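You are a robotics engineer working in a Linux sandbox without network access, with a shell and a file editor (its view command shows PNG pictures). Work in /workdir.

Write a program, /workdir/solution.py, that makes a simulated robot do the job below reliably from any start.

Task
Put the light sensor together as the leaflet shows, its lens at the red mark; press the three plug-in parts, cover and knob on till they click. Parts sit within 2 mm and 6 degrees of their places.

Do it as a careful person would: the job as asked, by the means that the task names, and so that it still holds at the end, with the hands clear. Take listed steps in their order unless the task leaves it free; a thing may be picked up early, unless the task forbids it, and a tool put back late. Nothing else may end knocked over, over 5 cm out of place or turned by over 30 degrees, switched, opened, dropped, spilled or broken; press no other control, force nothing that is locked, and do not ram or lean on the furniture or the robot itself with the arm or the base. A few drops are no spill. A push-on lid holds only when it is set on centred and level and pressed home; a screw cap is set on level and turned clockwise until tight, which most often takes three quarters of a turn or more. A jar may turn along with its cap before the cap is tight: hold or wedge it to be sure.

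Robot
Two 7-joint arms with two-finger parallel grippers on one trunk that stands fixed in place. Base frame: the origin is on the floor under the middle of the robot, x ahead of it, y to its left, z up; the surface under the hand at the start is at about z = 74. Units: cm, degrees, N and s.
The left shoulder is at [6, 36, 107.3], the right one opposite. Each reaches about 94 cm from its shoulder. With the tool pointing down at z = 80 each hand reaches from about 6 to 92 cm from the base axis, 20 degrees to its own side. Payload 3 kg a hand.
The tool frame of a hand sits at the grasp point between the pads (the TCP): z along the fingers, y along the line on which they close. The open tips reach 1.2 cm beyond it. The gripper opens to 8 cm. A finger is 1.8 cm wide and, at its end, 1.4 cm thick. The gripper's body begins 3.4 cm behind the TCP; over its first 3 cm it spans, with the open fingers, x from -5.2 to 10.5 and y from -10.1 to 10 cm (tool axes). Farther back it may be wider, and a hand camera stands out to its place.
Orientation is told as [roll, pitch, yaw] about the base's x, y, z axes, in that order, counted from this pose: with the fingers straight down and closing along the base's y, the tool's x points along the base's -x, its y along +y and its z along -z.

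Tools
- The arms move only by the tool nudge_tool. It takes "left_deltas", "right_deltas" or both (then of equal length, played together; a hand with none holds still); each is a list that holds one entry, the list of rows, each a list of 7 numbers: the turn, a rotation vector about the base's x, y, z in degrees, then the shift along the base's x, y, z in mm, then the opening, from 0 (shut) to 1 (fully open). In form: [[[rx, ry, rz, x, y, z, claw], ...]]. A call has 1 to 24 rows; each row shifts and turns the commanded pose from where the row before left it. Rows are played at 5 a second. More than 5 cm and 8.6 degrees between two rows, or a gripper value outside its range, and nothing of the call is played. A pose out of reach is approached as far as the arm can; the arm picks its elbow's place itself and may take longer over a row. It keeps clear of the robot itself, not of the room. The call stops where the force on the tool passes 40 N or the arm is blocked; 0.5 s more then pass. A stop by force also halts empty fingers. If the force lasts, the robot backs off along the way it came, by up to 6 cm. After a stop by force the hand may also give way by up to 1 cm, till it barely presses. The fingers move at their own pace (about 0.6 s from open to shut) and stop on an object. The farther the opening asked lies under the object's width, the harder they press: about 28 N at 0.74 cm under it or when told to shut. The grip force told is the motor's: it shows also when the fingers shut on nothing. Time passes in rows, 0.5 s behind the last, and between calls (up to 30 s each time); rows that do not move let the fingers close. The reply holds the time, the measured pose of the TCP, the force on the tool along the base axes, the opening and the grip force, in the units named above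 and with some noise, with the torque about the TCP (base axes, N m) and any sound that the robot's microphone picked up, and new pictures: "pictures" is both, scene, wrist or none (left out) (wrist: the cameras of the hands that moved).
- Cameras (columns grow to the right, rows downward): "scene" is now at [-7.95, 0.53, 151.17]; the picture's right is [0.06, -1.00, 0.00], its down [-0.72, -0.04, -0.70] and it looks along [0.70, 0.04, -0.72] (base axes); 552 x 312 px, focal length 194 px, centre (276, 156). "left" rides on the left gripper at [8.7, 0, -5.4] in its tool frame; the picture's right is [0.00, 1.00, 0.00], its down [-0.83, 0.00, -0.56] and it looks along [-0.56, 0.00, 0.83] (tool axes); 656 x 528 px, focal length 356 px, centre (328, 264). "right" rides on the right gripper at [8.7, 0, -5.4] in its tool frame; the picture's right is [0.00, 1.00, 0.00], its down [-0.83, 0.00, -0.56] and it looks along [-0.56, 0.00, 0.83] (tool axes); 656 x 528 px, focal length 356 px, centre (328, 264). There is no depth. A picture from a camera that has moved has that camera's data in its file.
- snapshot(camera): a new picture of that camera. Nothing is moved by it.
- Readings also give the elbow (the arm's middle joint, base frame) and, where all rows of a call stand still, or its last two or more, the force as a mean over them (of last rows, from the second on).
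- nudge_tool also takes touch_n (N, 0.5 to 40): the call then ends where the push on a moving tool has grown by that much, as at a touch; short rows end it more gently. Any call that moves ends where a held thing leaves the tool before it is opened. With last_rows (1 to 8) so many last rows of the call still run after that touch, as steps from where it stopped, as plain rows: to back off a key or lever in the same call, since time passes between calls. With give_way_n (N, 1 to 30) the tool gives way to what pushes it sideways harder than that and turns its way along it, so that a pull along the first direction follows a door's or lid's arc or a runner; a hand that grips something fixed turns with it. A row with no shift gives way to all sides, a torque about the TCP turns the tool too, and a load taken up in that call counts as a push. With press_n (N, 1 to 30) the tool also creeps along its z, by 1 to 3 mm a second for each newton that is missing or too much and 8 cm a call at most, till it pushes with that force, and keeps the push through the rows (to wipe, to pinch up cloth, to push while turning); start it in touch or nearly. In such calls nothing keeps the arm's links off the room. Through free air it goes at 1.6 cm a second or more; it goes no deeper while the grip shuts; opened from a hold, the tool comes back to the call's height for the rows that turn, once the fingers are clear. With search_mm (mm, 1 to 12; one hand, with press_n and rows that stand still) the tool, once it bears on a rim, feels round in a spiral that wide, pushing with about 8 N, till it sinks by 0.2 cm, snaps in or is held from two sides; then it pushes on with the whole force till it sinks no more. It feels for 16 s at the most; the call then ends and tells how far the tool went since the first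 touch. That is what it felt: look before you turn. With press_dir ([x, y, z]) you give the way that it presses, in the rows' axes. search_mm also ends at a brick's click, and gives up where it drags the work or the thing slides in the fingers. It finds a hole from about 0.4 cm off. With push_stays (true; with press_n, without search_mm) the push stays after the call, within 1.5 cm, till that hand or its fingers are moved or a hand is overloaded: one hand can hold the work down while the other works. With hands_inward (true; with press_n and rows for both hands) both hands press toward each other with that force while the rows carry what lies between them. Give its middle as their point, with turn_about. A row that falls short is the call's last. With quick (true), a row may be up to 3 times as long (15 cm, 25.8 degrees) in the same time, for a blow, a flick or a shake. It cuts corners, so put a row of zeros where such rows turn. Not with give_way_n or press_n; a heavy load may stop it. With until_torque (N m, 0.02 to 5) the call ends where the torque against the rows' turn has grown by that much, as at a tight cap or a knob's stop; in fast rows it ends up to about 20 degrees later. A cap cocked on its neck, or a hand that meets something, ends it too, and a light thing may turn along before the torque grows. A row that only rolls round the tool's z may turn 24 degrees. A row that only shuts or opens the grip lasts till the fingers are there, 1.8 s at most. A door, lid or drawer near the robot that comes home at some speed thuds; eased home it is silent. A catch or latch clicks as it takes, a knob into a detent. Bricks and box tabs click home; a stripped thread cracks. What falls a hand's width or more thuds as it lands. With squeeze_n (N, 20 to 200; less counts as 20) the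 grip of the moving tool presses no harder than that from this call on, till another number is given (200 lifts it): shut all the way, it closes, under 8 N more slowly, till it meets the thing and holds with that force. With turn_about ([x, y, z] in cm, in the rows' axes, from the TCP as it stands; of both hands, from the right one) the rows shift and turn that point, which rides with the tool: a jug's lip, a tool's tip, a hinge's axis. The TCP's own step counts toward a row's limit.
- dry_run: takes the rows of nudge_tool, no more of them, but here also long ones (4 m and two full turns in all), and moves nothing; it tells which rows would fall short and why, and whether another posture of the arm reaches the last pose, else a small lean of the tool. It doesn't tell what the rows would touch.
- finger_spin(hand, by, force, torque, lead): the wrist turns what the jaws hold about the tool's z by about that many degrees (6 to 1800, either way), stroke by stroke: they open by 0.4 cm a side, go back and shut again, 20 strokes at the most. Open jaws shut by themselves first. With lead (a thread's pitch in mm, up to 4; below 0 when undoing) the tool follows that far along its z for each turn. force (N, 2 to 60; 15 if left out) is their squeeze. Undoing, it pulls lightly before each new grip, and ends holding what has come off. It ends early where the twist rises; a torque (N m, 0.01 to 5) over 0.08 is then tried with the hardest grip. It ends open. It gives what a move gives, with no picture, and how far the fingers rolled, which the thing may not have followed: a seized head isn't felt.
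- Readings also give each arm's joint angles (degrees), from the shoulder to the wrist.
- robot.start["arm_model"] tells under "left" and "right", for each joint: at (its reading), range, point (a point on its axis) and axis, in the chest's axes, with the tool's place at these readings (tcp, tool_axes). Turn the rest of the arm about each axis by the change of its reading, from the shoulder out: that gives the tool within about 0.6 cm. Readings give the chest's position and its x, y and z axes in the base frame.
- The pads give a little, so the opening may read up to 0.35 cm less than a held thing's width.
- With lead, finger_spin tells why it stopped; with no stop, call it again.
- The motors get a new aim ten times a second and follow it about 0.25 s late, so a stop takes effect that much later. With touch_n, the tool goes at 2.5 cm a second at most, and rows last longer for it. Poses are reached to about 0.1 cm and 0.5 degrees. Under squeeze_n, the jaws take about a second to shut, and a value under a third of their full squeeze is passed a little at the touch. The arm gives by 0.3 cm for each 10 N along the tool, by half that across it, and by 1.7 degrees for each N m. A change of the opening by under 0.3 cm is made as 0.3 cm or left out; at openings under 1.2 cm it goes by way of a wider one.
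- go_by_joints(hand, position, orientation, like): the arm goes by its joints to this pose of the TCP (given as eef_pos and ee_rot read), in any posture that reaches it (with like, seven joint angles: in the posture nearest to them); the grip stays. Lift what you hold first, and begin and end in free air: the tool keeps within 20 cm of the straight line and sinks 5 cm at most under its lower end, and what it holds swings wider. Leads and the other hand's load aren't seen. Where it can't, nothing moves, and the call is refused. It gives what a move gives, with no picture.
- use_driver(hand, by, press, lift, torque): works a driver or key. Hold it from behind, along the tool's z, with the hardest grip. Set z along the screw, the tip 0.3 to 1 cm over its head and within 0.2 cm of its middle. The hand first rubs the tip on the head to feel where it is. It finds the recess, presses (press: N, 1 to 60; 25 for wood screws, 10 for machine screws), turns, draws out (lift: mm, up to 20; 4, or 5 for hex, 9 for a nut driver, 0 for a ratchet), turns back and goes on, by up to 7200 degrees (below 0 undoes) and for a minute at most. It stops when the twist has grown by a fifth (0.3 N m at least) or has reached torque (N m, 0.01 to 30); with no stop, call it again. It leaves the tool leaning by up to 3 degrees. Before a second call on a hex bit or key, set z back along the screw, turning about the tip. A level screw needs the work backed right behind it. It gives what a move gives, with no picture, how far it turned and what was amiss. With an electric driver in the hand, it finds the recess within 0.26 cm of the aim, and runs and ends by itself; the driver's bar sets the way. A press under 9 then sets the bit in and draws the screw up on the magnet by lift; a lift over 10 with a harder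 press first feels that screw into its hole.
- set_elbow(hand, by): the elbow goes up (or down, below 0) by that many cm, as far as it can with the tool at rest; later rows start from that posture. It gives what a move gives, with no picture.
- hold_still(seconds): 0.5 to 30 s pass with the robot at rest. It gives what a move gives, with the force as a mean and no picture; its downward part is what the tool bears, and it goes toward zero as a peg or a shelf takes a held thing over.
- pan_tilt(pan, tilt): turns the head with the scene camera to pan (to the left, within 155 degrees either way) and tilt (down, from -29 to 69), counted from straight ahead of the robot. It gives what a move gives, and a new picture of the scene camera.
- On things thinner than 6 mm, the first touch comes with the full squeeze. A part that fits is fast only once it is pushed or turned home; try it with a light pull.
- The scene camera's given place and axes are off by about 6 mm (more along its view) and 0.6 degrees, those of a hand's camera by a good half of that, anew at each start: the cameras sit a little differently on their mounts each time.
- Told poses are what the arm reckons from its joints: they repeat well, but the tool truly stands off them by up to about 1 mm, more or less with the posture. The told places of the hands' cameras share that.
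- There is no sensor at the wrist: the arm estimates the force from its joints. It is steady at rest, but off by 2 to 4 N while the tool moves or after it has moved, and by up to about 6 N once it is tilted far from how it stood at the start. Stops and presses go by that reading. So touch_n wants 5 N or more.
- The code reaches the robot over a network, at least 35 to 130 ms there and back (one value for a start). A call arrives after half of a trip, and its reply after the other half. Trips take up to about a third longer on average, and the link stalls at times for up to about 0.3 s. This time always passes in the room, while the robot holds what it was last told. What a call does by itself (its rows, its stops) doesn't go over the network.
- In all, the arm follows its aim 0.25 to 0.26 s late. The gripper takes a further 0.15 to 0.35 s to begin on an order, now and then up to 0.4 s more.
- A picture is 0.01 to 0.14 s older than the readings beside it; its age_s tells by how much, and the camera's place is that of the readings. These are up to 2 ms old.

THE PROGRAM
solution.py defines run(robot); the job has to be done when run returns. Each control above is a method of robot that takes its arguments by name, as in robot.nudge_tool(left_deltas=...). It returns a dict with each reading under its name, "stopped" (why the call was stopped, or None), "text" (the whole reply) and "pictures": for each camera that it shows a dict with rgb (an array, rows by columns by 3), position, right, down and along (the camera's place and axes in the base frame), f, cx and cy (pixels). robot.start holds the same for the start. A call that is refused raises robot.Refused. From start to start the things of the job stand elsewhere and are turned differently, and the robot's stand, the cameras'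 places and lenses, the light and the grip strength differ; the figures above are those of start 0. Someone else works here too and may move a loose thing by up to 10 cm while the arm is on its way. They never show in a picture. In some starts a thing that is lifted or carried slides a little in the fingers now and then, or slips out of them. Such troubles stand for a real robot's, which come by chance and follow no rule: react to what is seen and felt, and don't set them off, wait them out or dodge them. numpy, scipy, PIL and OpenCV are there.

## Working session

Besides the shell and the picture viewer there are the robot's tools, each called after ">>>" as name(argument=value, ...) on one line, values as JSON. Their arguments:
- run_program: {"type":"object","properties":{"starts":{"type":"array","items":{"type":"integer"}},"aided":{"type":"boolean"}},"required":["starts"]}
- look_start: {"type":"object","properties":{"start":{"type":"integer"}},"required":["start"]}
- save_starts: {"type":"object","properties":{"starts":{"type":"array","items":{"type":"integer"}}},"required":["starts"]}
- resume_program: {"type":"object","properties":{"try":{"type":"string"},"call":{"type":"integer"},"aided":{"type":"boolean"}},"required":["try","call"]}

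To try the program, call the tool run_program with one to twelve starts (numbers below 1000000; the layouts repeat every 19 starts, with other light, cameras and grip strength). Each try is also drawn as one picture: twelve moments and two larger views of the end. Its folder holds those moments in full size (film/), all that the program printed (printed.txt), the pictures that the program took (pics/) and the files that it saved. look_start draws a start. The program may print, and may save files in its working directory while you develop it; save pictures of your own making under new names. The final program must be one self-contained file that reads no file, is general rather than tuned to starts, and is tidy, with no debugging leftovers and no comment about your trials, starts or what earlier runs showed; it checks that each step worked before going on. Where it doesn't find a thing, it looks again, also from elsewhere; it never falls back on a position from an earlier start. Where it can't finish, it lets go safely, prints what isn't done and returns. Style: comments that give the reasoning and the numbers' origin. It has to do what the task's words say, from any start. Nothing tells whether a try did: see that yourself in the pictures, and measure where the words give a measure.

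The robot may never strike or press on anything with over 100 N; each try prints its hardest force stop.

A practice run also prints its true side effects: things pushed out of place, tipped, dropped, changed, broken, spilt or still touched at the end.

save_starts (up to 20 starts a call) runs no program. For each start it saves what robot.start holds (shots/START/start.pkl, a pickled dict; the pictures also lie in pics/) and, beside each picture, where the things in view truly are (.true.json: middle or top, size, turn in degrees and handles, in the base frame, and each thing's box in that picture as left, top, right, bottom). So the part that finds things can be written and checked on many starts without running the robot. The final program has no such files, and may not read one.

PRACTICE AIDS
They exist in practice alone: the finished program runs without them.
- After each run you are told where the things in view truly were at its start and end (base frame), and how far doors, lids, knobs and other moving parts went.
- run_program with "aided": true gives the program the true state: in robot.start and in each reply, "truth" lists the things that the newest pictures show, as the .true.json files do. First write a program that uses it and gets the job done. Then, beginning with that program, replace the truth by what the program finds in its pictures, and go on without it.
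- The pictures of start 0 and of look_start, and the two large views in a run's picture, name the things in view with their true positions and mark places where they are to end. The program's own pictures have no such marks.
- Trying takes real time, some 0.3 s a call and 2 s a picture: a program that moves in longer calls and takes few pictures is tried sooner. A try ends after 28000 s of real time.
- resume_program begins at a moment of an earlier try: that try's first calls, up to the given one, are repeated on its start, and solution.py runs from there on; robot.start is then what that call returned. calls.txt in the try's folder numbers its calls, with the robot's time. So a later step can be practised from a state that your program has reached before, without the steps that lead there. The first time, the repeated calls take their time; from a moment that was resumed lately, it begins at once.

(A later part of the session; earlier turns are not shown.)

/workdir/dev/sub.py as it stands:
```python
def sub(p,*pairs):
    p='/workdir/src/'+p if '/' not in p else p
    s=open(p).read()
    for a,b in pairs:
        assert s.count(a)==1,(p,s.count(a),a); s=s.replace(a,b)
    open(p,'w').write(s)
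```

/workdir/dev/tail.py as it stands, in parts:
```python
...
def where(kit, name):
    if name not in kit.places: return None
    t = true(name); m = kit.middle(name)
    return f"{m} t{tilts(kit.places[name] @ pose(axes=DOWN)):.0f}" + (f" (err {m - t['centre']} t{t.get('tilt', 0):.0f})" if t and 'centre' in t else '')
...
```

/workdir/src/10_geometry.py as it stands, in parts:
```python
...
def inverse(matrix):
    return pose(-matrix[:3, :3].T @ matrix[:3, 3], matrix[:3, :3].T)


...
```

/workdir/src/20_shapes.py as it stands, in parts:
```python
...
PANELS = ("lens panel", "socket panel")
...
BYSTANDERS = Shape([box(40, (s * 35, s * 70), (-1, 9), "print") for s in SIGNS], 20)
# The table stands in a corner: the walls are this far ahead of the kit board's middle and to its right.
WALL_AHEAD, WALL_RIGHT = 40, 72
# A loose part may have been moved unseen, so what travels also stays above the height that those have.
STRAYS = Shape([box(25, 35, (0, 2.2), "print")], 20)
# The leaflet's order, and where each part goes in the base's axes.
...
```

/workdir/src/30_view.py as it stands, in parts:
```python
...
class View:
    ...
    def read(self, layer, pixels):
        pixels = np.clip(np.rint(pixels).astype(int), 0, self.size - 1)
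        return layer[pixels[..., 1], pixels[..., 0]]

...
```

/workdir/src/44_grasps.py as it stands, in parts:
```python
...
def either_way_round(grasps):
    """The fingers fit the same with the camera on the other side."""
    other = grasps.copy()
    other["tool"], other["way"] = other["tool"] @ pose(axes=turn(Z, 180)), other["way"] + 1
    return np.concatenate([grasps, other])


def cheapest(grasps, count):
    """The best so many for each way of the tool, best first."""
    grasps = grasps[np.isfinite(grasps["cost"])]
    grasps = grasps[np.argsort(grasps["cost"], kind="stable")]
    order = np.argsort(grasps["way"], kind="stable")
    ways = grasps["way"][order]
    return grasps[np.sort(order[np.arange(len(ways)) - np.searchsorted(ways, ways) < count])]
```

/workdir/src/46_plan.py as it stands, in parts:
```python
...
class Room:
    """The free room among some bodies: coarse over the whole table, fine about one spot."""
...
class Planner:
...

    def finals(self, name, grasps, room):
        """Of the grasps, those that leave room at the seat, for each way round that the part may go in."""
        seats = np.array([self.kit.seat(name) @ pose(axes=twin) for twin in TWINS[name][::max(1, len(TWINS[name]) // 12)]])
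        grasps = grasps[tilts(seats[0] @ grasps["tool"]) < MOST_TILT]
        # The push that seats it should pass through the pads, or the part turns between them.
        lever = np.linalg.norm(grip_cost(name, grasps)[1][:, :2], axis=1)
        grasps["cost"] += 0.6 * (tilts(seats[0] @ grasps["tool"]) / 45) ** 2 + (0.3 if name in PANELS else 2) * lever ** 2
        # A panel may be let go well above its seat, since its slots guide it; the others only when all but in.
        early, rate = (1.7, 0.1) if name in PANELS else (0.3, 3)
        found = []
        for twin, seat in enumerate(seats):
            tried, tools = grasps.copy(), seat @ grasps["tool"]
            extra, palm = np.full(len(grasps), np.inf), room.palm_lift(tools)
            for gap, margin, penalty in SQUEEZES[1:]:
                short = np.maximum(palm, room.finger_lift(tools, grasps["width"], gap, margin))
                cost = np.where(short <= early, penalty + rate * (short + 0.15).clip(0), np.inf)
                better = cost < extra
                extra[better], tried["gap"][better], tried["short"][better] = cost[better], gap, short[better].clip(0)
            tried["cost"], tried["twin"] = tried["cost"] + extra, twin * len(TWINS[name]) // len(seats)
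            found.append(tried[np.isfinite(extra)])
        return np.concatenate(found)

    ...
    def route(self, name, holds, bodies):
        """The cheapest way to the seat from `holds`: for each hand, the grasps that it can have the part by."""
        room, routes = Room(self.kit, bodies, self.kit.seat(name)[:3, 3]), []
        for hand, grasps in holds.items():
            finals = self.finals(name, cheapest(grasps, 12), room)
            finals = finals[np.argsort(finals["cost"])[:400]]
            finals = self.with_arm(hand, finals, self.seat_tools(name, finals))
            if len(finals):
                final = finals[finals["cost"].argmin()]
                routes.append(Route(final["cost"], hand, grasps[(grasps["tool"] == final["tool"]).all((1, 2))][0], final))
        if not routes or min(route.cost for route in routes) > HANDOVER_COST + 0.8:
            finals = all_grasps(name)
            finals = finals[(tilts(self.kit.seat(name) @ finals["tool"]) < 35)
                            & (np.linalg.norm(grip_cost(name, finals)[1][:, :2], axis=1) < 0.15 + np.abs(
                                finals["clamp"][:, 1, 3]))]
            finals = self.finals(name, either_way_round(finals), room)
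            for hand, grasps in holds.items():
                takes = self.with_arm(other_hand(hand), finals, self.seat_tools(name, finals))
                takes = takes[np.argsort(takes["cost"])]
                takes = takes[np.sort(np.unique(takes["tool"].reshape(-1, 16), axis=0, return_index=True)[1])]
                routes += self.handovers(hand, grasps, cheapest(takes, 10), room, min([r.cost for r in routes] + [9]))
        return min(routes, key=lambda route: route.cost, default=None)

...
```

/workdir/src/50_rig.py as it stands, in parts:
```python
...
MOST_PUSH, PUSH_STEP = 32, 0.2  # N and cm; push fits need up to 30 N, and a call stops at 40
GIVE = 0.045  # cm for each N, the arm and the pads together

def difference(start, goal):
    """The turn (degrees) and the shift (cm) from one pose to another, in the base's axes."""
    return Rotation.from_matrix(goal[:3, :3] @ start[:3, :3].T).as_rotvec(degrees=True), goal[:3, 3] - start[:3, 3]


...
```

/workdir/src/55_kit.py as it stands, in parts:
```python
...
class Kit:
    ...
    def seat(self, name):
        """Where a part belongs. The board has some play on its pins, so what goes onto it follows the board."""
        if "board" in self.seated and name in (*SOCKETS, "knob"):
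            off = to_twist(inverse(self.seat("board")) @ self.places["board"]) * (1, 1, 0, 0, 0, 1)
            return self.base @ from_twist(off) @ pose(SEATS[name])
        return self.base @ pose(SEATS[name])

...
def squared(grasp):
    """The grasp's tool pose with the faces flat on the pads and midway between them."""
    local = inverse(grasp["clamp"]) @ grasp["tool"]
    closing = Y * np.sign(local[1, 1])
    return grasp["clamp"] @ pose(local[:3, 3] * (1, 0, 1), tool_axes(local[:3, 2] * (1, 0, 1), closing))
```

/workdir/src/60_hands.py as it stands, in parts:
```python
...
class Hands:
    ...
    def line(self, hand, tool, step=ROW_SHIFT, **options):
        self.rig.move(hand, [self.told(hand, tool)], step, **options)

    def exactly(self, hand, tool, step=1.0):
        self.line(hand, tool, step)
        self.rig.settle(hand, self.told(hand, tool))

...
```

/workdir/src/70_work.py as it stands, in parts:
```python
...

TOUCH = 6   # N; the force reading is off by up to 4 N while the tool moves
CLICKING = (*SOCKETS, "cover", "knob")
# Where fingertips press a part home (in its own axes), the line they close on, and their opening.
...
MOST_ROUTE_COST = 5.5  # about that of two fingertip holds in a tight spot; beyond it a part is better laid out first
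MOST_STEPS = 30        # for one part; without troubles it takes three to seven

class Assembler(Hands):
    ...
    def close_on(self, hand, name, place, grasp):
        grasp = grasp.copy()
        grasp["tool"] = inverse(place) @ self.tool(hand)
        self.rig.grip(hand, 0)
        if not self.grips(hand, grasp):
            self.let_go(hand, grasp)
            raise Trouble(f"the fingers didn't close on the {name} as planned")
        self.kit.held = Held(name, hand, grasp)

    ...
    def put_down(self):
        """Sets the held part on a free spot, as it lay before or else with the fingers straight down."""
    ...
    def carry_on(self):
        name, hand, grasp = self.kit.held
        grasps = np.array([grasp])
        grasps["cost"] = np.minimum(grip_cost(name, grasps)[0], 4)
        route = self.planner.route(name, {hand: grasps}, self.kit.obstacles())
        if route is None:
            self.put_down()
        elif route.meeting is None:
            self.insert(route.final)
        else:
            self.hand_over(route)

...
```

```bash
cd /workdir; cat > /tmp/e.py <<'E'
exec(open('/workdir/dev/sub.py').read())
sub('46_plan.py',
('''    def finals(self, name, grasps, room):
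''','''    def finals(self, name, grasps, room, leeway):
'''),
('''                cost = np.where(short <= early, penalty''','''                cost = np.where(short <= early + leeway, penalty'''),
('''        early, rate = (1.7, 0.1) if name in PANELS else (0.3, 3)
''','''        early, rate = (1.6, 0.1) if name in PANELS else (0.25, 3)
'''),
('''        """The cheapest way to the seat from `holds`: for each hand, the grasps that it can have the part by."""
        room, routes = Room(self.kit, bodies, self.kit.seat(name)[:3, 3]), []
''','''        """The cheapest way to the seat from `holds`: for each hand, the grasps that it can have the part by.

        A pick never comes out just as planned. So a part in the hand gets some leeway and a wider
        choice of second grasps, or a route near the limits would be lost each time that it is begun."""
        leeway, choice = (0.25, 400) if self.kit.held else (0, 25)
        room, routes = Room(self.kit, bodies, self.kit.seat(name)[:3, 3]), []
'''),
('self.finals(name, cheapest(grasps, 12), room)','self.finals(name, cheapest(grasps, 12), room, leeway)'),
('self.finals(name, either_way_round(finals), room)','self.finals(name, either_way_round(finals), room, leeway)'),
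('cheapest(takes, 10)','cheapest(takes, choice)'))
sub('55_kit.py',('''        grasp = grasp.copy()
        grasp["tool"] = inverse(place) @ tool
        return grasp
''','''        spin, shift = difference(squared(grasp), inverse(place) @ tool)
        grasp = grasp.copy()
        grasp["tool"] = inverse(place) @ tool
        # After a long slide one picture no longer tells a sinking from a turning.
        grasp["vague"] = np.linalg.norm(shift) > 0.6 or np.linalg.norm(spin) > 10
        return grasp
'''))
sub('60_hands.py',('''        self.line(hand, tool, step)
        self.rig.settle''','''        """For the last stretch before a thing, so it also heeds a touch."""
        self.line(hand, tool, step, touch_n=2 * TOUCH)
        self.rig.settle'''))
sub('70_work.py',('''TOUCH = 6   # N; the force reading is off by up to 4 N while the tool moves
''',''),('MOST_STEPS = 30 ','MOST_STEPS = 50 '),
('''        if route is None:
            self.put_down()
''','''        if route is None:
            self.planner.failures[hand, grasp["way"]] += 1
            self.put_down()
'''))
sub('50_rig.py',('''GIVE = 0.045''','''TOUCH = 6  # N; the force reading is off by up to 4 N while the tool moves
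GIVE = 0.045'''))
E
python /tmp/e.py; cd dev; (python ks.py v 19 20 21 22 23 24 25 26 27 28 > /tmp/k1 2>&1 & python ks.py v 29 30 31 32 33 34 35 36 37 > /tmp/k2 2>&1 & wait); cat /tmp/k1 /tmp/k2 | sed -E 's/\|BO[^|]*//; s/\|CO.*\{.*\}//' | cut -c1-330
```

```text
19 OK |RE 1.7H(l y2.0c0.33g0.50>x1.5c0.22g0.35 s0.0) |FU 3.8H(r x1.9c1.31g0.35>x1.9c0.73g0.35 s0.0) |PL 2.2H(r x2.0c0.65g0.50>x2.0c0.38g0.35 s0.0) |LE 2.9H(r x3.9c0.71g0.50>y0.3c0.77g0.35 s0.0) |SO 1.8H(l x3.9c0.37g0.50>y0.3c0.26g0.35 s0.0)  9 wall12 48s
20 OK |RE 1.7H(l y2.0c0.23g0.50>x1.5c0.27g0.35 s0.0) |FU 3.8H(r x1.9c1.41g0.35>x1.9c0.73g0.35 s0.0) |PL 2.1H(r x2.0c0.43g0.50>x2.0c0.41g0.35 s0.0) |LE 2.6H(l z2.2c0.83g0.50>x3.9c0.56g0.35 s1.4) |SO 1.3(l x3.9c0.55g0.50>x3.9c0.55g0.35 s1.5)  9 wall15 40s
21 OK |RE -- down 2.0H(r y2.0c0.23g0.50>x1.5c0.27g0.35 s0.0) |FU -- down 3.6H(l x1.9c1.28g0.50>x1.9c0.73g0.35 s0.0) |PL 2.1H(r x2.0c0.52g0.50>x2.0c0.40g0.35 s0.0) |LE 2.5H(l x3.9c0.65g0.50>x3.9c0.56g0.35 s1.4) |SO 1.2(l x3.9c0.58g0.50>x3.9c0.58g0.35 s1.5)  9 wall17 57s
22 OK |RE 1.8H(l y2.0c0.23g0.50>x1.5c0.19g0.35 s0.0) |FU soc down -- pinch fus down 3.6H(l x1.9c1.28g0.50>x1.9c0.73g0.35 s0.0) |PL 2.4H(l x2.0c0.63g0.50>x2.0c0.51g0.35 s0.0) |LE 2.7H(l z2.2c0.83g0.50>x3.9c0.56g0.35 s1.4) |SO 2.0H(r x3.9c0.41g0.50>y0.3c0.26g0.35 s0.0)  9 wall16 57s
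23 OK |RE -- down 1.8H(r y2.0c0.30g0.50>x1.5c0.19g0.35 s0.0) |FU 4.8H(r x1.9c1.89g0.50>x1.9c0.69g0.35 s0.0) |PL 2.2H(l x2.0c0.28g0.50>x2.0c0.38g0.35 s0.0) |LE 1.7(r x3.9c0.69g0.50>x3.9c0.69g0.35 s1.5) |SO 2.8H(r x3.9c0.86g0.35>y0.3c0.26g0.35 s0.0)  9 wall6 63s
24 OK |RE 2.1H(r y2.0c0.20g0.50>x1.5c0.22g0.35 s0.0) |FU -- pinch fus down 3.6H(r x1.9c1.37g0.50>x1.9c0.73g0.35 s0.0) |PL 1.9H(r x2.0c0.35g0.50>x2.0c0.38g0.35 s0.0) |LE 0.8(l y0.3c0.40g0.50>y0.3c0.40g0.35 s0.1) |SO 0.5(r y0.3c0.26g0.50>y0.3c0.26g0.35 s0.0)  9 wall2 43s
25 OK |RE 2.0H(r y2.0c0.30g0.50>x1.5c0.19g0.35 s0.0) |FU 4.2H(r x1.9c1.62g0.50>x1.9c0.74g0.35 s0.0) |PL 2.1H(r x2.0c0.43g0.50>x2.0c0.40g0.35 s0.0) |LE 2.7H(l x3.9c0.66g0.50>x3.9c0.56g0.35 s1.4) |SO -- pinch soc down 1.8H(r x3.9c0.34g0.50>y0.3c0.26g0.35 s0.0)  9 wall2 98s
26 OK |RE -- down 2.0H(l y1.5c0.82g0.50>x1.5c0.14g0.35 s0.0) |FU 4.4H(r x1.9c1.81g0.50>x1.9c0.74g0.35 s0.0) |PL 2.1H(l x2.0c0.27g0.50>x2.0c0.47g0.35 s0.0) |LE 0.9(l y0.3c0.40g0.50>y0.3c0.40g0.35 s0.1) |SO 1.2(r x3.9c0.56g0.50>x3.9c0.56g0.35 s1.4)  9 wall5 44s
27 OK |RE -- down 2.0H(l y1.5c0.82g0.50>x1.5c0.14g0.35 s0.0) |FU 3.6H(r x1.9c1.26g0.50>x1.9c0.73g0.35 s0.0) |PL 2.1H(r x2.0c0.50g0.50>x2.0c0.40g0.35 s0.0) |LE 2.8H(l z2.2c0.83g0.50>x3.9c0.56g0.35 s1.4) |SO 1.8H(r x3.9c0.34g0.50>y0.3c0.26g0.35 s0.0)  9 wall2 45s
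28 OK |RE 3.5H(l y1.5c2.02g0.35>x1.5c0.14g0.35 s0.0) |FU 3.7H(l x1.9c1.35g0.50>x1.9c0.73g0.35 s0.0) |PL 2.1H(r x2.0c0.43g0.50>x2.0c0.41g0.35 s0.0) |LE 4.1H(l x2.2c1.75g0.50>x3.9c0.56g0.35 s1.4) |SO 1.3(r x3.9c0.59g0.50>x3.9c0.59g0.35 s1.5)  9 wall20 32s
29 OK |RE 1.7H(l y2.0c0.23g0.50>x1.5c0.27g0.35 s0.0) |FU -- pinch fus down 3.6H(l x1.9c1.28g0.50>x1.9c0.73g0.35 s0.0) |PL 2.2H(r x2.0c0.68g0.50>x2.0c0.38g0.35 s0.0) |LE 2.7H(r x3.9c0.78g0.50>y0.3c0.77g0.35 s0.0) |SO 1.1(l x3.9c0.56g0.50>x3.9c0.56g0.35 s1.4)  9 wall16 49s
30 OK |RE -- down 1.7H(l y2.0c0.24g0.50>x1.5c0.19g0.35 s0.0) |FU 3.6H(r x1.9c1.25g0.50>x1.9c0.73g0.35 s0.0) |PL 2.7H(r x2.0c0.29g0.50>x2.0c0.70g0.35 s0.0) [the right arm can't reach there] 2.9H(r x1.6c1.16g0.50>x2.0c0.23g0.35 s0.0) [the right arm can't reach there] 5.5H(r x2.0c0.29g0.50>x2.0c0.70g0.35 s0.0) down 2.2H(r x2.0c0.42
31 OK |RE 1.7H(l y2.0c0.19g0.50>x1.5c0.33g0.35 s0.0) |FU 3.6H(r x1.9c1.28g0.50>x1.9c0.73g0.35 s0.0) |PL -- pinch plu down 2.0H(l x2.0c0.27g0.50>x2.0c0.47g0.35 s0.0) |LE 2.6H(l x3.9c0.73g0.50>y0.3c0.77g0.35 s0.0) |SO 0.5(l y0.3c0.26g0.50>y0.3c0.26g0.35 s0.0)  9 wall10 47s
32 OK |RE 2.6H(r y1.5c1.35g0.50>x1.5c0.14g0.35 s0.0) |FU 4.0H(l x1.9c1.75g0.50>x1.9c0.73g0.35 s0.0) |PL 2.1H(r x2.0c0.49g0.50>x2.0c0.40g0.35 s0.0) |LE 0.8(l y0.3c0.40g0.50>y0.3c0.40g0.35 s0.1) |SO 1.8H(l x3.9c0.34g0.50>y0.3c0.26g0.35 s0.0)  9 wall13 36s
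33 OK |RE -- down 1.8H(r y2.0c0.23g0.50>x1.5c0.19g0.35 s0.0) |FU -- down 3.5H(r x1.9c1.22g0.50>x1.9c0.73g0.35 s0.0) |PL 3.8H(r z2.1c1.01g0.50>x2.0c0.25g0.22 s0.0) |LE 2.7H(l z2.2c0.83g0.50>x3.9c0.56g0.35 s1.4) |SO 1.1(l x3.9c0.56g0.50>x3.9c0.56g0.35 s1.4)  9 wall4 45s
34 OK |RE -- down 1.8H(l y2.0c0.24g0.50>x1.5c0.19g0.35 s0.0) |FU -- down 3.7H(l x1.9c1.31g0.50>x1.9c0.73g0.35 s0.0) |PL 3.5H(r z2.1c1.04g0.50>x2.0c0.25g0.22 s0.0) |LE 4.1H(l x2.2c1.75g0.50>x3.9c0.56g0.35 s1.4) |SO 1.8H(l y0.3c0.23g0.50>y0.3c0.26g0.35 s0.0)  9 wall7 69s
35 OK |RE 2.1H(l y2.0c0.19g0.35>x1.5c0.27g0.35 s0.0) |FU -- down 3.6H(l x1.9c1.30g0.50>x1.9c0.73g0.35 s0.0) |PL -- pinch plu down 2.1H(r x2.0c0.43g0.50>x2.0c0.41g0.35 s0.0) |LE 2.5H(l x3.9c0.67g0.50>x3.9c0.56g0.35 s1.4) |SO 2.9H(l x3.9c0.54g0.50>x3.9c0.70g0.35 s1.4)  9 wall12 52s
36 OK |RE 2.0H(r y2.0c0.53g0.35>x1.5c0.22g0.35 s0.0) |FU 3.6H(r x1.9c1.34g0.50>x1.9c0.73g0.35 s0.0) |PL -- pinch plu down 2.1H(l x2.0c0.43g0.50>x2.0c0.40g0.35 s0.0) |LE 2.8H(l z2.2c0.83g0.50>x3.9c0.56g0.35 s1.4) |SO 1.3(r x3.9c0.70g0.50>x3.9c0.70g0.35 s1.4)  9 wall8 45s
37 OK |RE 1.8H(l y2.0c0.23g0.50>x1.5c0.19g0.35 s0.0) |FU 5.1H(r x1.9c1.41g0.15>x1.9c0.93g0.35 s0.0) |PL 2.2H(r x2.0c0.66g0.50>x2.0c0.38g0.35 s0.0) |LE 2.5H(l x3.9c0.67g0.50>x3.9c0.56g0.35 s1.4) |SO 1.9H(l x3.9c0.40g0.50>y0.3c0.26g0.35 s0.0)  9 wall14 48s
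```

```bash
cd /workdir; cat > /tmp/e.py <<'E'
exec(open('/workdir/dev/sub.py').read())
sub('20_shapes.py',('''# The table stands in a corner: the walls are this far ahead of the kit board's middle and to its right.
WALL_AHEAD, WALL_RIGHT = 40, 72
''','''# The table stands in a corner: the walls are this far ahead of the kit board's middle and to its right.
# The right one is taken 5 cm nearer than it is, since the arm picks its elbow's place itself.
WALL_AHEAD, WALL_RIGHT = 40, 69
'''))
E
python /tmp/e.py; cd dev; (python ks.py 19 20 21 22 23 24 25 26 27 28 > /tmp/k1 2>&1 & python ks.py  29 30 31 32 33 34 35 36 37 > /tmp/k2 2>&1 & wait); cat /tmp/k1 /tmp/k2 | sed -E "s/\|BO[^|]*//; s/'nudge.*'joints'//" | cut -c1-250
```

```text
19 OK |RE 1.7H |FU 3.8H |PL 2.2H |LE 2.9H |SO 1.8H |CO 0.3 |KN 0.6 {: 8} 9 wall12 46s
20 OK |RE 1.7H |FU 3.8H |PL 2.1H |LE 2.6H |SO 1.3 |CO 0.4 |KN 0.5 {: 7} 9 wall15 50s
21 OK |RE -- down 2.0H |FU -- down 3.6H |PL 2.1H |LE 2.5H |SO 1.2 |CO 0.2 |KN 0.5 {: 14} 9 wall17 61s
22 OK |RE 1.8H |FU soc down -- pinch fus down 3.6H |PL 2.4H |LE 2.7H |SO 2.0H |CO 0.3 |KN 0.5 {: 13} 9 wall16 61s
23 OK |RE -- down 1.8H |FU 4.8H |PL 2.2H |LE 1.7 |SO 2.8H |CO 0.3 |KN 0.5 {: 12} 9 wall6 66s
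24 OK |RE 2.1H |FU -- pinch fus down 3.6H |PL 1.9H |LE 0.8 |SO 0.5 |CO 0.3 |KN 0.5 {: 13} 9 wall8 40s
25 OK |RE 2.0H |FU 4.2H |PL 2.1H |LE 2.7H |SO -- pinch soc down 1.8H |CO 0.2 |KN 3.7H {: 13} 9 wall5 106s
26 OK |RE -- down 2.0H |FU 4.4H |PL 2.1H |LE 0.9 |SO 1.2 |CO 0.3 |KN 0.5 {: 11} 9 wall5 45s
27 OK |RE -- down 2.0H |FU 3.6H |PL 2.1H |LE 2.8H |SO 1.8H |CO 0.3 |KN 0.5 {: 14} 9 wall7 45s
28 OK |RE 3.5H |FU 3.7H |PL 2.1H |LE 4.1H |SO 1.3 |CO 0.3 |KN 0.5 {: 9} 9 wall20 35s
29 OK |RE 1.7H |FU -- pinch fus down 3.6H |PL 2.2H |LE 2.7H |SO 1.1 |CO 0.3 |KN 0.5 {: 11} 9 wall16 49s
30 OK |RE -- down 1.7H |FU 3.6H |PL 2.7H [the right arm can't reach there] 2.9H [the right arm can't reach there] 5.5H down 2.2H |LE 4.4H |SO 2.9H |CO 0.3 |KN 0.5 {: 11} 9 wall13 65s
31 OK |RE 1.7H |FU 3.6H |PL -- pinch plu down 2.0H |LE 2.6H |SO 0.5 |CO 0.3 |KN 0.6 {: 12} 9 wall10 54s
32 OK |RE 2.6H |FU 4.0H |PL 2.1H |LE 0.8 |SO 1.8H |CO 0.3 |KN 0.8 {: 8} 9 wall13 39s
33 OK |RE -- down 1.8H |FU -- down 3.5H |PL 3.8H |LE 2.7H |SO 1.1 |CO 0.3 |KN 0.5 {: 11} 9 wall6 55s
34 OK |RE -- down 1.8H |FU -- down 3.7H |PL 3.5H |LE 4.1H |SO 1.8H |CO 0.2 |KN 0.5 {: 13} 9 wall7 64s
35 OK |RE 2.1H |FU -- down 3.6H |PL -- pinch plu down 2.1H |LE 2.5H |SO 2.9H |CO 0.3 |KN 0.5 {: 14} 9 wall12 59s
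36 OK |RE 2.0H |FU 3.6H |PL -- pinch plu down 2.1H |LE 2.8H |SO 1.3 |CO 0.2 |KN 0.5 {: 15} 9 wall8 54s
37 OK |RE 1.8H |FU 5.1H |PL 2.2H |LE 2.5H |SO 1.9H |CO 0.3 |KN 0.5 {: 13} 9 wall14 51s
```

```bash
cd /workdir; sed -n 70,200p src/10_geometry.py; cat src/28_colour.py; head -32 src/42_relief.py
```

```text
    around = np.arange(count) * np.pi * (3 - np.sqrt(5))
    return np.column_stack([np.sqrt(1 - z * z) * np.cos(around), np.sqrt(1 - z * z) * np.sin(around), z])


class Solid:
    """A convex piece of one stuff; `rounding` is the radius of its edges."""

    def __init__(self, corners, stuff, rounding=0.0):
        self.corners, self.stuff, self.rounding = np.array(corners, float), stuff, rounding
        hull = ConvexHull(self.corners)
        _, first, face = np.unique(hull.equations.round(4) + 0.0, axis=0, return_index=True, return_inverse=True)
        face = face.ravel()
        self.planes = hull.equations[first]
        self.triangles = [(self.corners[t], self.planes[f, :3]) for t, f in zip(hull.simplices, face)]
        self.faces = []
        for f, plane in enumerate(self.planes):
            rim = self.corners[np.unique(hull.simplices[face == f])]
            spokes = rim - rim.mean(0)
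            self.faces.append(rim[np.argsort(np.arctan2(np.cross(spokes[0], spokes) @ plane[:3], spokes @ spokes[0]))])
        self.edges = [(*np.delete(hull.simplices[i], k), face[i], face[j])
                      for i, row in enumerate(hull.neighbors) for k, j in enumerate(row)
                      if i < j and face[i] != face[j]]


def box(x, y, z, stuff, rounding=0.0):
    """Each extent is a pair (from, to), or one number for +- that much."""
    spans = [(-s, s) if np.isscalar(s) else s for s in (x, y, z)]
    return Solid(list(itertools.product(*spans)), stuff, rounding)


def stack(levels, stuff):
    """A centred prism along z through the levels (half x, half y, z)."""
    return Solid([(i * x, j * y, z) for x, y, z in levels for i in (-1, 1) for j in (-1, 1)], stuff)


def rod(axis, foot, levels, stuff, sides=20, twist=0):
    """A round piece through the levels (radius, distance from `foot` along `axis`)."""
    across = unit(np.cross(axis, X if abs(axis[0]) < 0.5 else Y))
    ring = np.array([turn(axis, twist + 360 * k / sides) @ across for k in range(sides)])
    return Solid(np.vstack([np.array(foot) + radius * ring + h * axis for radius, h in levels]), stuff)


def frame(x, y, half_x, half_y, wall, z, stuff):
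    """Four walls round a rectangular opening with its middle at (x, y)."""
    return ([box((x - half_x - wall, x + half_x + wall), (y + s * half_y, y + s * (half_y + wall)), z, stuff)
             for s in (-1, 1)]
            + [box((x + s * half_x, x + s * (half_x + wall)), (y - half_y, y + half_y), z, stuff) for s in (-1, 1)])


class Shape:
    """Convex solids, with points along their edges for fitting them to pictures."""

    def __init__(self, solids, spacing=0.15):
        self.solids, self.spacing = solids, spacing
        self.planes = np.vstack([s.planes for s in solids]).astype(np.float32)
        self.first_plane = np.cumsum([0] + [len(s.planes) for s in solids[:-1]])
        self.corners = np.vstack([s.corners for s in solids])
        self.low, self.high = self.corners.min(0), self.corners.max(0)
        self.middle = (self.low + self.high) / 2
        self.radius = np.linalg.norm(self.corners - self.middle, axis=1).max()
        self.stuffs = sorted({s.stuff for s in solids})
        self._sample_edges(spacing)

    def _sample_edges(self, spacing):
        rows, offset = [], 0
        for solid in self.solids:
            for a, b, i, j in solid.edges:
                length = np.linalg.norm(solid.corners[b] - solid.corners[a])
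                count = max(1, int(length / spacing))
                rows += [(a + offset, b + offset, (k + 0.5) / count, solid.rounding,
                          self.stuffs.index(solid.stuff), *solid.planes[i, :3], *solid.planes[j, :3])
                         for k in range(count)]
            offset += len(solid.corners)
        rows = np.array(rows)
        a, b = self.corners[rows[:, 0].astype(int)], self.corners[rows[:, 1].astype(int)]
        points, one, two = a + rows[:, 2:3] * (b - a), rows[:, 5:8], rows[:, 8:11]
        # An edge doesn't show where a neighbouring solid carries one of its faces straight on.
        lean = (one * two).sum(1, keepdims=True)
        past_one, past_two = unit(two - lean * one), unit(one - lean * two)
        keep, sharp = self.distance(points) > -0.004, lean[:, 0] < 0.85
        for normal, past in ((one, past_one), (two, past_two)):
            keep &= ~(sharp & (self.distance(points + 0.03 * past - 0.01 * normal) < 0)
                      & (self.distance(points + 0.03 * past + 0.01 * normal) > 0))
        self.edge_rows = rows[keep]
        self.edge_points, self.edge_ways = points[keep], unit(b - a)[keep]
        self.edge_normals = one[keep], two[keep]
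        self.edge_rounding, self.edge_stuff = rows[keep, 3:4], rows[keep, 4].astype(int)
        self.edge_sharp = sharp[keep]

    def distance(self, points):
        """How far points lie outside (below 0: inside); too small, never too large, near corners."""
        depth = points.astype(np.float32) @ self.planes[:, :3].T + self.planes[:, 3]
        return np.maximum.reduceat(depth, self.first_plane, axis=1).min(1)

    def hides(self, points, eye, shrink=0.012):
        """Whether the line from each point to the eye passes through the shape."""
        hidden = np.zeros(len(points), bool)
        ray = eye - points
        along = np.clip(((self.middle - points) * ray).sum(1) / (ray * ray).sum(1), 0, 1)
        near = np.linalg.norm(points + along[:, None] * ray - self.middle, axis=1) < self.radius
        if near.any():
            start = points[near].astype(np.float32) @ self.planes[:, :3].T + (self.planes[:, 3] + shrink)
            slope = ray[near].astype(np.float32) @ self.planes[:, :3].T + np.float32(1e-9)
            cut = -start / slope
            enter = np.maximum.reduceat(np.where(slope < 0, cut, 0), self.first_plane, axis=1)
            leave = np.minimum.reduceat(np.where(slope > 0, cut, 1), self.first_plane, axis=1)
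            hidden[near] = (np.maximum(enter, 0) < np.minimum(leave, 1)).any(1)
        return hidden

    def surface(self, spacing):
        """Points over the outer surface: places, normals, areas and the index of their stuff."""
        rows = []
        for solid in self.solids:
            for (a, b, c), normal in solid.triangles:
                area = np.linalg.norm(np.cross(b - a, c - a)) / 2
                count = max(1, int(round(area / spacing ** 2)))
                # The plastic-number lattice, folded into the triangle, covers it evenly.
                u = (1 / 3 + np.arange(count)[:, None] * np.array([0.754878, 0.569840])) % 1
                u = np.where(u.sum(1, keepdims=True) > 1, 1 - u, u)
                rows += [(*p, *normal, area / count, self.stuffs.index(solid.stuff))
                         for p in a + u[:, :1] * (b - a) + u[:, 1:] * (c - a)]
        rows = np.array(rows)
        rows = rows[self.distance(rows[:, :3] + 0.003 * rows[:, 3:6]) > 0]
        return rows[:, :3], rows[:, 3:6], rows[:, 6], rows[:, 7].astype(int)


# --------------------------------------------------------------------------
# Colours. A pixel is told by log(red / green), log(blue / green) and the log of
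# its brightest channel, all relative to the kit board in the same picture, so
# that neither the light nor a camera's cast matters.
# --------------------------------------------------------------------------

COLOURS = [  # stuff, the share of its pixels in this cluster, the three figures' means, and their spread
    ("tray", 0.85, (0.00, -0.01, 0.06), (0.022, 0.033, 0.18)),
    ("tray", 0.15, (-0.03, 0.06, -0.45), (0.030, 0.045, 0.20)),
    ("table", 0.9, (-0.25, 0.22, 0.03), (0.029, 0.031, 0.20)),
    ("table", 0.1, (-0.27, 0.27, -0.45), (0.035, 0.040, 0.20)),
    ("grey", 0.9, (-0.07, 0.13, -0.13), (0.025, 0.037, 0.23)),
    ("grey", 0.1, (-0.10, 0.20, -0.64), (0.035, 0.045, 0.19)),
    ("metal", 1.0, (-0.05, 0.15, -0.11), (0.033, 0.050, 0.24)),
    ("white", 1.0, (-0.04, 0.08, 0.18), (0.023, 0.039, 0.29)),
    ("dark", 0.7, (-0.10, 0.21, -0.72), (0.043, 0.051, 0.20)),
    ("dark", 0.3, (-0.20, 0.30, -1.03), (0.122, 0.067, 0.15)),
    ("slate", 1.0, (-0.09, 0.20, -0.58), (0.035, 0.050, 0.24)),
    ("hole", 1.0, (-0.27, 0.32, -0.88), (0.116, 0.148, 0.28)),
    ("red", 0.5, (0.79, 0.20, -0.22), (0.097, 0.041, 0.17)),
    ("red", 0.3, (0.56, 0.11, 0.03), (0.141, 0.034, 0.18)),
    ("red", 0.2, (0.38, 0.13, -0.50), (0.120, 0.050, 0.25)),
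    ("orange", 0.6, (0.43, -0.41, 0.14), (0.033, 0.077, 0.19)),
    ("orange", 0.4, (0.33, -0.12, -0.34), (0.076, 0.097, 0.30)),
    ("yellow", 0.8, (0.09, -0.78, 0.16), (0.022, 0.106, 0.16)),
    ("yellow", 0.2, (0.06, -0.41, -0.13), (0.030, 0.123, 0.38)),
    ("green", 0.7, (-0.55, -0.31, -0.04), (0.055, 0.042, 0.18)),
    ("green", 0.3, (-0.38, -0.13, -0.49), (0.130, 0.087, 0.25)),
    ("board", 0.7, (-0.54, -0.12, -0.42), (0.123, 0.042, 0.18)),
    ("board", 0.2, (-0.17, 0.01, 0.06), (0.072, 0.041, 0.31)),
    ("board", 0.2, (-0.45, 0.02, -0.78), (0.103, 0.068, 0.17)),
    ("blue", 0.7, (-0.39, 0.40, -0.08), (0.044, 0.042, 0.17)),
    ("blue", 0.2, (-0.27, 0.30, -0.18), (0.063, 0.055, 0.34)),
    ("blue", 0.1, (-0.48, 0.47, -0.39), (0.051, 0.045, 0.25)),
]
STUFFS = list(dict.fromkeys(row[0] for row in COLOURS)) + ["print"]
# Stuffs that colour alone doesn't part; one of a group is no evidence against another.
ALIKE = [{"grey", "metal", "white"}, {"dark", "hole", "slate"}, {"slate", "grey", "metal"}, {"green", "board"}]
KIN = np.array([[a == b or b == "print" or any({a, b} <= group for group in ALIKE) for b in STUFFS] + [False]
                for a in STUFFS])
COLOUR_LOW, COLOUR_STEP, COLOUR_COUNT = np.array([-1.2, -1.4, -2.0]), np.array([0.02, 0.02, 0.1]), (120, 105, 29)


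def colour_evidence():
    """For each stuff and each cell of colour: from -1 (surely another stuff) to 1 (surely this)."""
    cells = COLOUR_LOW + COLOUR_STEP * (np.indices(COLOUR_COUNT).reshape(3, -1).T + 0.5)
    likely = dict.fromkeys(STUFFS[:-1], 0)
    for name, share, mean, spread in COLOURS:  # Student's t, whose long tails allow for glare and shade
        likely[name] += share * (1 + (((cells - mean) / spread) ** 2).sum(1) / 8) ** -5.5 / np.prod(spread)
    rows = []
    for name, own in likely.items():
        rivals = [key for key, kin in zip(likely, KIN[STUFFS.index(name)]) if not kin and key != "hole"]
        other = np.max([likely[key] for key in rivals], 0) + 0.5
        rows.append((own - other) / (own + other))
    return np.array(rows, np.float32)


def colour_cells(image, white):
    logs = np.log(image / white + np.float32(0.02))
    figures = np.stack([logs[..., 0] - logs[..., 1], logs[..., 2] - logs[..., 1], logs.max(-1)], -1)
    cells = ((figures - COLOUR_LOW) / COLOUR_STEP).astype(np.int32)
    return np.ravel_multi_index(np.moveaxis(cells, -1, 0), COLOUR_COUNT, mode="clip").astype(np.int32)


EVIDENCE = colour_evidence()


# --------------------------------------------------------------------------
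# Room for the hands. They always come from above, so a map of heights will do.
# --------------------------------------------------------------------------

class Relief:
    """How high the bodies stand over a square of the table, `half` cm each way from `middle`."""

    def __init__(self, bodies, table, middle, half, cell):
        self.corner, self.cell, self.count = np.array(middle[:2]) - half, cell, int(2 * half / cell)
        self.heights, self.maps = np.full((self.count, self.count), table, np.float32), {}
        for shape, place in bodies:
            for solid in shape.solids:
                for face, normal in zip(solid.faces, solid.planes[:, :3] @ place[:3, :3].T):
                    if normal[2] > 0.01:
                        self._draw_face(apply(place, face), normal)

    def _draw_face(self, rim, normal):
        cells = (rim[:, :2] - self.corner) / self.cell
        (i0, j0), (i1, j1) = np.clip([cells.min(0), cells.max(0) + 2], 0, self.count).astype(int)
        if i1 > i0 and j1 > j0:
            mask = np.zeros((i1 - i0, j1 - j0), np.uint8)
            cv2.fillConvexPoly(mask, np.rint((cells - (i0, j0))[:, ::-1] * 16).astype(np.int32), 1, shift=4)
            along = normal[0] * (np.arange(i0, i1)[:, None] - cells[0, 0]) + normal[1] * (np.arange(j0, j1) - cells[0, 1])
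            heights = np.minimum(rim[0, 2] - along * self.cell / normal[2], rim[:, 2].max())
            self.heights[i0:i1, j0:j1] = np.maximum(self.heights[i0:i1, j0:j1], heights * mask)

    def under(self, points, margin=0.0):
        """The greatest height within `margin` of each point."""
        if margin not in self.maps:
            size = 2 * int(round(margin / self.cell)) + 1
```

```bash
cd /workdir; cat src/30_view.py
```

```text
# --------------------------------------------------------------------------
# Pictures, and fitting the edges of shapes to them
# --------------------------------------------------------------------------

class View:
    """A picture and its camera's pose (x right, y down, z along)."""

    def __init__(self, reading, source, mount=np.eye(4)):
        picture = reading["pictures"][source]
        self.source, self.focal = source, picture["f"]
        self.centre = np.array([picture["cx"], picture["cy"]]) - 0.5
        axes = np.column_stack([picture["right"], picture["down"], picture["along"]])
        self.told = pose(picture["position"], Rotation.from_matrix(axes).as_matrix())
        self.mount, self.slack = mount, np.zeros(6)
        self.image = cv2.GaussianBlur(picture["rgb"].astype(np.float32), (0, 0), 0.6)
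        self.size = np.array(self.image.shape[1::-1])
        self.tools = {hand: told_tool(reading, hand) for hand in HANDS}
        self.openings = {hand: reading[hand + "_grip_width"] for hand in HANDS}

    @property
    def camera(self):
        """The told pose, put right for how the camera sits on its mount and for the arm's own error."""
        return self.told @ self.mount @ from_twist(self.slack)

    @property
    def tool(self):
        """Where the hand that carries this camera truly was."""
        return self.camera @ inverse(CAMERA @ self.mount)

    def pixels(self, local):
        return local[..., :2] / np.maximum(local[..., 2:], 0.1) * self.focal + self.centre

    def project(self, points):
        return self.pixels(apply(inverse(self.camera), points))

    def inside(self, pixels, border=0):
        return ((pixels >= border) & (pixels <= self.size - 1 - border)).all(-1)

    def read(self, layer, pixels):
        pixels = np.clip(np.rint(pixels).astype(int), 0, self.size - 1)
        return layer[pixels[..., 1], pixels[..., 0]]

    def draw(self, bodies):
        """What the given (shape, pose) pairs would cover: 1 / depth, and the stuff's index in STUFFS."""
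        nearness, stuff = np.zeros(self.size[::-1], np.float32), np.full(self.size[::-1], -1, np.int8)
        for shape, place in bodies:
            local = inverse(self.camera) @ place
            eye = inverse(local)[:3, 3]
            for solid in shape.solids:
                for face, plane in zip(solid.faces, solid.planes):
                    height = plane[:3] @ eye + plane[3]
                    if height > 0.02:
                        slope = -(local[:3, :3] @ plane[:3]) / height
                        self._draw_face(apply(local, face), slope, nearness, stuff, STUFFS.index(solid.stuff))
        return nearness, stuff

    def _draw_face(self, rim, slope, nearness, stuff, index):
        ahead = rim[:, 2] - 1
        if ahead.min() < 0:  # cut off what lies less than 1 cm before the camera
            kept = []
            for a, b, da, db in zip(rim, np.roll(rim, -1, 0), ahead, np.roll(ahead, -1)):
                kept += [a] * int(da >= 0) + ([a + (b - a) * da / (da - db)] if da * db < 0 else [])
            if len(kept) < 3:
                return
            rim = np.array(kept)
        rim = self.pixels(rim)
        (u0, v0), (u1, v1) = np.maximum(rim.min(0), 0).astype(int), np.minimum(rim.max(0) + 2, self.size).astype(int)
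        if u1 > u0 and v1 > v0:
            mask = np.zeros((v1 - v0, u1 - u0), np.uint8)
            cv2.fillConvexPoly(mask, np.rint((rim - (u0, v0)) * 16).astype(np.int32), 1, shift=4)
            near = (slope[0] * (np.arange(u0, u1) - self.centre[0]) / self.focal + slope[2]).astype(np.float32) \
                + (slope[1] * (np.arange(v0, v1) - self.centre[1]) / self.focal).astype(np.float32)[:, None]
            mask = (mask > 0) & (near > nearness[v0:v1, u0:u1])
            nearness[v0:v1, u0:u1][mask], stuff[v0:v1, u0:u1][mask] = near[mask], index

    def scenery(self, bodies):
        """The depth beyond which the bodies and the hands hide things, and the stuff that is seen there."""
        hands = []
        for hand, tool in self.tools.items():
            own = hand == self.source
            hands += [(FINGER, (self.tool if own else tool) @ finger) for finger in finger_poses(self.openings[hand])]
            hands += [] if own else [(PALM, tool)]
        # Both are grown by a few pixels, the hands by more since their shapes are rougher.
        hands = cv2.dilate(self.draw(hands)[0], np.ones((7, 7), np.uint8))
        nearness, stuff = self.draw(bodies)
        stuff[hands > nearness] = STUFFS.index("print")
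        return 1 / (np.maximum(hands, cv2.dilate(nearness, np.ones((3, 3), np.uint8))) + 1e-4), stuff

    def blinds(self, bodies):
        return self.scenery(bodies)[0]

    def balance(self, bodies, white):
        """Sorts the pixels by colour, against the kit board where enough of it shows, else against `white`."""
        board = self.scenery(bodies)[1] == STUFFS.index("tray")
        self.white = np.median(self.image[board], 0) if board.mean() > 0.08 or white is None else white
        self.cells = colour_cells(self.image, self.white)

    def finger_edges(self):
        """The lines on this camera's own fingers, as `edges` gives them."""
        starts, runs = FINGER_LINES[:, 0], FINGER_LINES[:, 1] - FINGER_LINES[:, 0]
        points = np.vstack([starts + t * runs for t in np.linspace(0.12, 0.88, 6)]) + Y * self.openings[self.source] / 2
        ways, local = np.tile(unit(runs), (6, 1)), inverse(CAMERA @ self.mount)
        points, ways = (np.vstack([a, a * (1, -1, 1)]) for a in (points, ways))
        return apply(local, points), ways @ local[:3, :3].T, np.ones(len(points), bool)

    def edges(self, shape, place, blinds):
        """The shape's edges that show, in the camera's axes: points, their ways, and which are outlines."""
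        local = inverse(self.camera) @ place
        eye = inverse(local)[:3, 3]
        ray, (one, two) = unit(eye - shape.edge_points), shape.edge_normals
        facing_one, facing_two = (one * ray).sum(1), (two * ray).sum(1)
        outline = (facing_one > 0) != (facing_two > 0)
        shown = np.flatnonzero(outline | ((facing_one > 0.12) & (facing_two > 0.12) & shape.edge_sharp))
        points = apply(local, shape.edge_points[shown])
        pixels = self.pixels(points)
        shown = shown[(points[:, 2] > 2) & self.inside(pixels, 6) & (points[:, 2] < self.read(blinds, pixels) + 0.35)]
        shown = shown[~shape.hides(shape.edge_points[shown], eye)]
        # A rounded edge shows further in than the sharp corner would.
        corner, outward = one[shown] + two[shown], unit(np.cross(shape.edge_ways[shown], ray[shown]))
        outward *= np.sign((outward * corner).sum(1))[:, None]
        inset = shape.edge_rounding[shown] * (np.where(outline[shown, None], outward, unit(corner)) - corner)
        return apply(local, shape.edge_points[shown] + inset), shape.edge_ways[shown] @ local[:3, :3].T, outline[shown]

    def support(self, points, ways, blinds):
        """For each set of edge points: how many lie on an edge of the picture, less a share for those that show."""
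        pixels = self.pixels(points)
        across = unit(self.pixels(points + 0.01 * ways) - pixels)[..., ::-1] * (1, -1)
        ahead, behind = (cv2.remap(self.image, (pixels + s * 1.2 * across).astype(np.float32), None, cv2.INTER_LINEAR) for s in SIGNS)
        step = ((ahead - behind) ** 2).sum(-1) / (1 + (ahead + behind).mean(-1) / 60)  # in shade all steps are smaller
        shown = self.inside(pixels, 6) & (points[..., 2] < self.read(blinds, pixels) + 0.35)
        return ((step / (step + 40) - 0.3) * shown).sum(-1)

    def pull(self, points, ways, outline, reach):
        """How the picture's edges pull on those of a shape, from about `reach` pixels away.

        Gives the normal equations (matrix, vector) for a twist of the shape in the camera's axes,
        and the share of its outline that lies on an edge."""
        if len(points) < 4:
            return np.zeros((6, 6)), np.zeros(6), np.zeros(2)
        pixels = self.pixels(points)
        along = unit(self.pixels(points + 0.01 * ways) - pixels)
        across = along[:, ::-1] * (1, -1)
        steps = np.arange(-int(2.5 * reach + 2), int(2.5 * reach + 2) + 0.01, 0.5)
        profile = 0
        for aside in (-1.5, 0, 1.5):
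            grid = (pixels[:, None] + steps[:, None] * across[:, None] + aside * along[:, None]).astype(np.float32)
            profile = profile + cv2.remap(self.image, grid, None, cv2.INTER_CUBIC, borderMode=cv2.BORDER_REPLICATE) / 3
        slope = np.linalg.norm(profile[:, 2:] - profile[:, :-2], axis=2)
        before, here, after = slope[:, :-2], slope[:, 1:-1], slope[:, 2:]
        peak = (here >= before) & (here > after)
        offsets = steps[2:-2] + peak * 0.25 * (before - after) / (before - 2 * here + after - 1e-6)
        # Each peak votes by its strength (capped, so that a strong edge nearby doesn't win) and nearness.
        votes = peak * np.minimum(here, 25) ** 2 * np.exp(-offsets ** 2 / (2 * reach ** 2))
        total = votes.sum(1)
        miss = (votes * offsets).sum(1) / (total + 1e-9)
        found = total / (total + 25) / (1 + (miss / reach) ** 2)
        weight = found * np.where(outline, 1, 0.5) * EDGE_WEIGHT
        shift = np.column_stack([across, -(across * points[:, :2]).sum(1) / points[:, 2]]) * self.focal / points[:, 2:]
        rows = np.hstack([shift, np.cross(points, shift)])
        return rows.T @ (rows * weight[:, None]), rows.T @ (weight * miss), np.array([found[outline].sum(), outline.sum()])


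# An edge point is good to about 0.3 pixels, but some 20 neighbours along an edge err alike.
EDGE_WEIGHT = 0.5


def firmness(cm, degrees, axes=np.eye(3)):
    """The weights of a twist that is expected to stay within about these bounds along and about `axes`."""
    both = np.kron(np.eye(2), axes)
    return both / np.r_[np.broadcast_to(cm, 3), np.radians(np.broadcast_to(degrees, 3))] ** 2 @ both.T


# The task gives the cameras' error on their mounts and the arms' (up to 1 mm, changing with posture).
MOUNT_FIRMNESS, SLACK_FIRMNESS = firmness(0.35, 0.4), firmness(0.05, 0.06)


def adjust(shapes, places, firm, views, blinds, reaches, mounts=False, slack=False):
    """Moves shapes (and, if asked, the cameras) till their edges lie on the pictures'.

    `firm` holds each shape near its given place (see firmness; None: it stays there). Gives the
    new places and, for each shape, the share of its outline that was found."""
    given, places = list(places), list(places)
    sources = sorted({view.source for view in views}) if mounts else []
    blocks = ([("shape", i) for i, f in enumerate(firm) if f is not None] + [("mount", s) for s in sources]
              + [("slack", k) for k in range(len(views)) if slack])
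    at = {block: slice(6 * n, 6 * n + 6) for n, block in enumerate(blocks)}
    pivots = [pose(shape.middle) for shape in shapes]
    for reach in reaches:
        matrix, state = np.zeros((6 * len(blocks),) * 2), np.zeros(6 * len(blocks))
        for (kind, key), span in at.items():
            if kind == "shape":
                matrix[span, span] = firm[key]
                state[span] = to_twist(inverse(given[key] @ pivots[key]) @ places[key] @ pivots[key])
            elif kind == "mount":
                matrix[span, span] = MOUNT_FIRMNESS
                state[span] = to_twist(next(view.mount for view in views if view.source == key))
            else:
                matrix[span, span], state[span] = SLACK_FIRMNESS, views[key].slack
        vector, found = -matrix @ state, np.zeros((len(shapes), 2))
        for (k, view), (i, shape) in itertools.product(enumerate(views), enumerate(shapes)):
            pulls, push, share = view.pull(*view.edges(shape, places[i], blinds[k]), reach)
            found[i] += share
            chain = np.zeros((6, len(vector)))
            for block, effect in ((("shape", i), adjoint(inverse(view.camera) @ places[i] @ pivots[i])),
                                  (("mount", view.source), -np.eye(6)), (("slack", k), -np.eye(6))):
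                if block in at:
                    chain[:, at[block]] = effect
            matrix += chain.T @ pulls @ chain
            vector += chain.T @ push
        for view in views if mounts else []:  # the fingers tie a camera to its own tool
            pulls, push, _ = view.pull(*view.finger_edges(), 2 * reach - 0.5)
            span = at["mount", view.source]
            matrix[span, span] += pulls
            vector[span] -= push
        step = np.linalg.solve(matrix, vector)
        for (kind, key), span in at.items():
            if kind == "shape":
                places[key] = places[key] @ pivots[key] @ from_twist(step[span]) @ inverse(pivots[key])
            elif kind == "mount":
                for view in views:
                    if view.source == key:
                        view.mount = view.mount @ from_twist(step[span])
            else:
                views[key].slack = views[key].slack + step[span]
    return places, found[:, 0] / (found[:, 1] + 1)


def warmth_plan(views, height, xs, ys):
    """A level map (rows: xs) of how warm the colour is, from -0.5 (the table) to 0.5 (card and paper)."""
    grid = np.stack([*np.meshgrid(xs, ys, indexing="ij"), np.full((len(xs), len(ys)), height)], -1)
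    layers = []
    for view in views:
        local = apply(inverse(view.camera), grid)
        pixels = view.pixels(local)
        seen = view.inside(pixels) & (local[..., 2] > 2) & (local[..., 2] < view.read(view.blinds([]), pixels) + 0.5)
        colour = view.read(view.image, pixels) + 5
        layers.append(np.ma.array(np.log(colour[..., 0] / colour[..., 2]), mask=~seen))
    plan = np.ma.median(np.ma.stack(layers), axis=0).filled(np.nan)
    low, high = np.nanpercentile(plan, [25, 90])
    return np.nan_to_num(np.clip((plan - low) / (high - low), 0, 1) - 0.5).astype(np.float32)


def find_rim(views, height, xs, ys, yaws, beyond):
    """Where an outline is warmest inside and coolest outside: (score up to 1, pose).

    `beyond(x, y)` tells how far a point lies outside the outline; the bands compared are 1.5 cm wide."""
    cell, margin = 0.5, 60
    xs, ys = (np.arange(low - margin * cell, high + margin * cell, cell) for low, high in (xs, ys))
    plan, span = warmth_plan(views, height, xs, ys), np.arange(-margin, margin + 1) * cell
    offsets, best = np.stack(np.meshgrid(span, span, indexing="ij"), -1), (-1, None)
    for yaw in yaws:
        outside = beyond(*np.moveaxis(offsets @ turn(Z, yaw)[:2, :2], -1, 0))
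        inner, outer = (np.abs(outside - band) < 0.75 for band in (-0.75, 0.75))
        score = cv2.matchTemplate(plan, (inner / inner.sum() - outer / outer.sum()).astype(np.float32), cv2.TM_CCORR)
        i, j = np.unravel_index(score.argmax(), score.shape)
        if score[i, j] > best[0]:
            best = (score[i, j], pose((xs[i + margin], ys[j + margin], height), turn(Z, yaw)))
    return best


def find_tray(views):
    return find_rim(views, TABLE_HEIGHT + TRAY_THICKNESS, (35, 100), (-40, 40), range(-90, 90, 2),
                    lambda x, y: np.maximum(np.abs(x) - TRAY_HALF[0], np.abs(y) - TRAY_HALF[1]))


def find_leaflet(views, tray):
    """Its foot, behind the kit board; only the lowest 4 cm count, since higher up it leaves the table."""
    x, y, z = tray[:3, 3]
    score, foot = find_rim(views, z - TRAY_THICKNESS, (x + 12, x + 35), (y - 25, y + 25), range(-30, 31),
                           lambda x, y: np.where(x < 4, np.maximum(-x, np.abs(y) - LEAFLET_HALF), 9))
    blinds = [view.blinds([(SHAPES["tray"], tray)]) for view in views]
    firm = firmness((1, 0.1, 0.02), (0.1, 0.1, 2))
    return score, adjust([LEAFLET_FOOT], [foot], [firm], views, blinds, (6, 6, 4, 3, 2, 1.5, 1))[0][0]
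```

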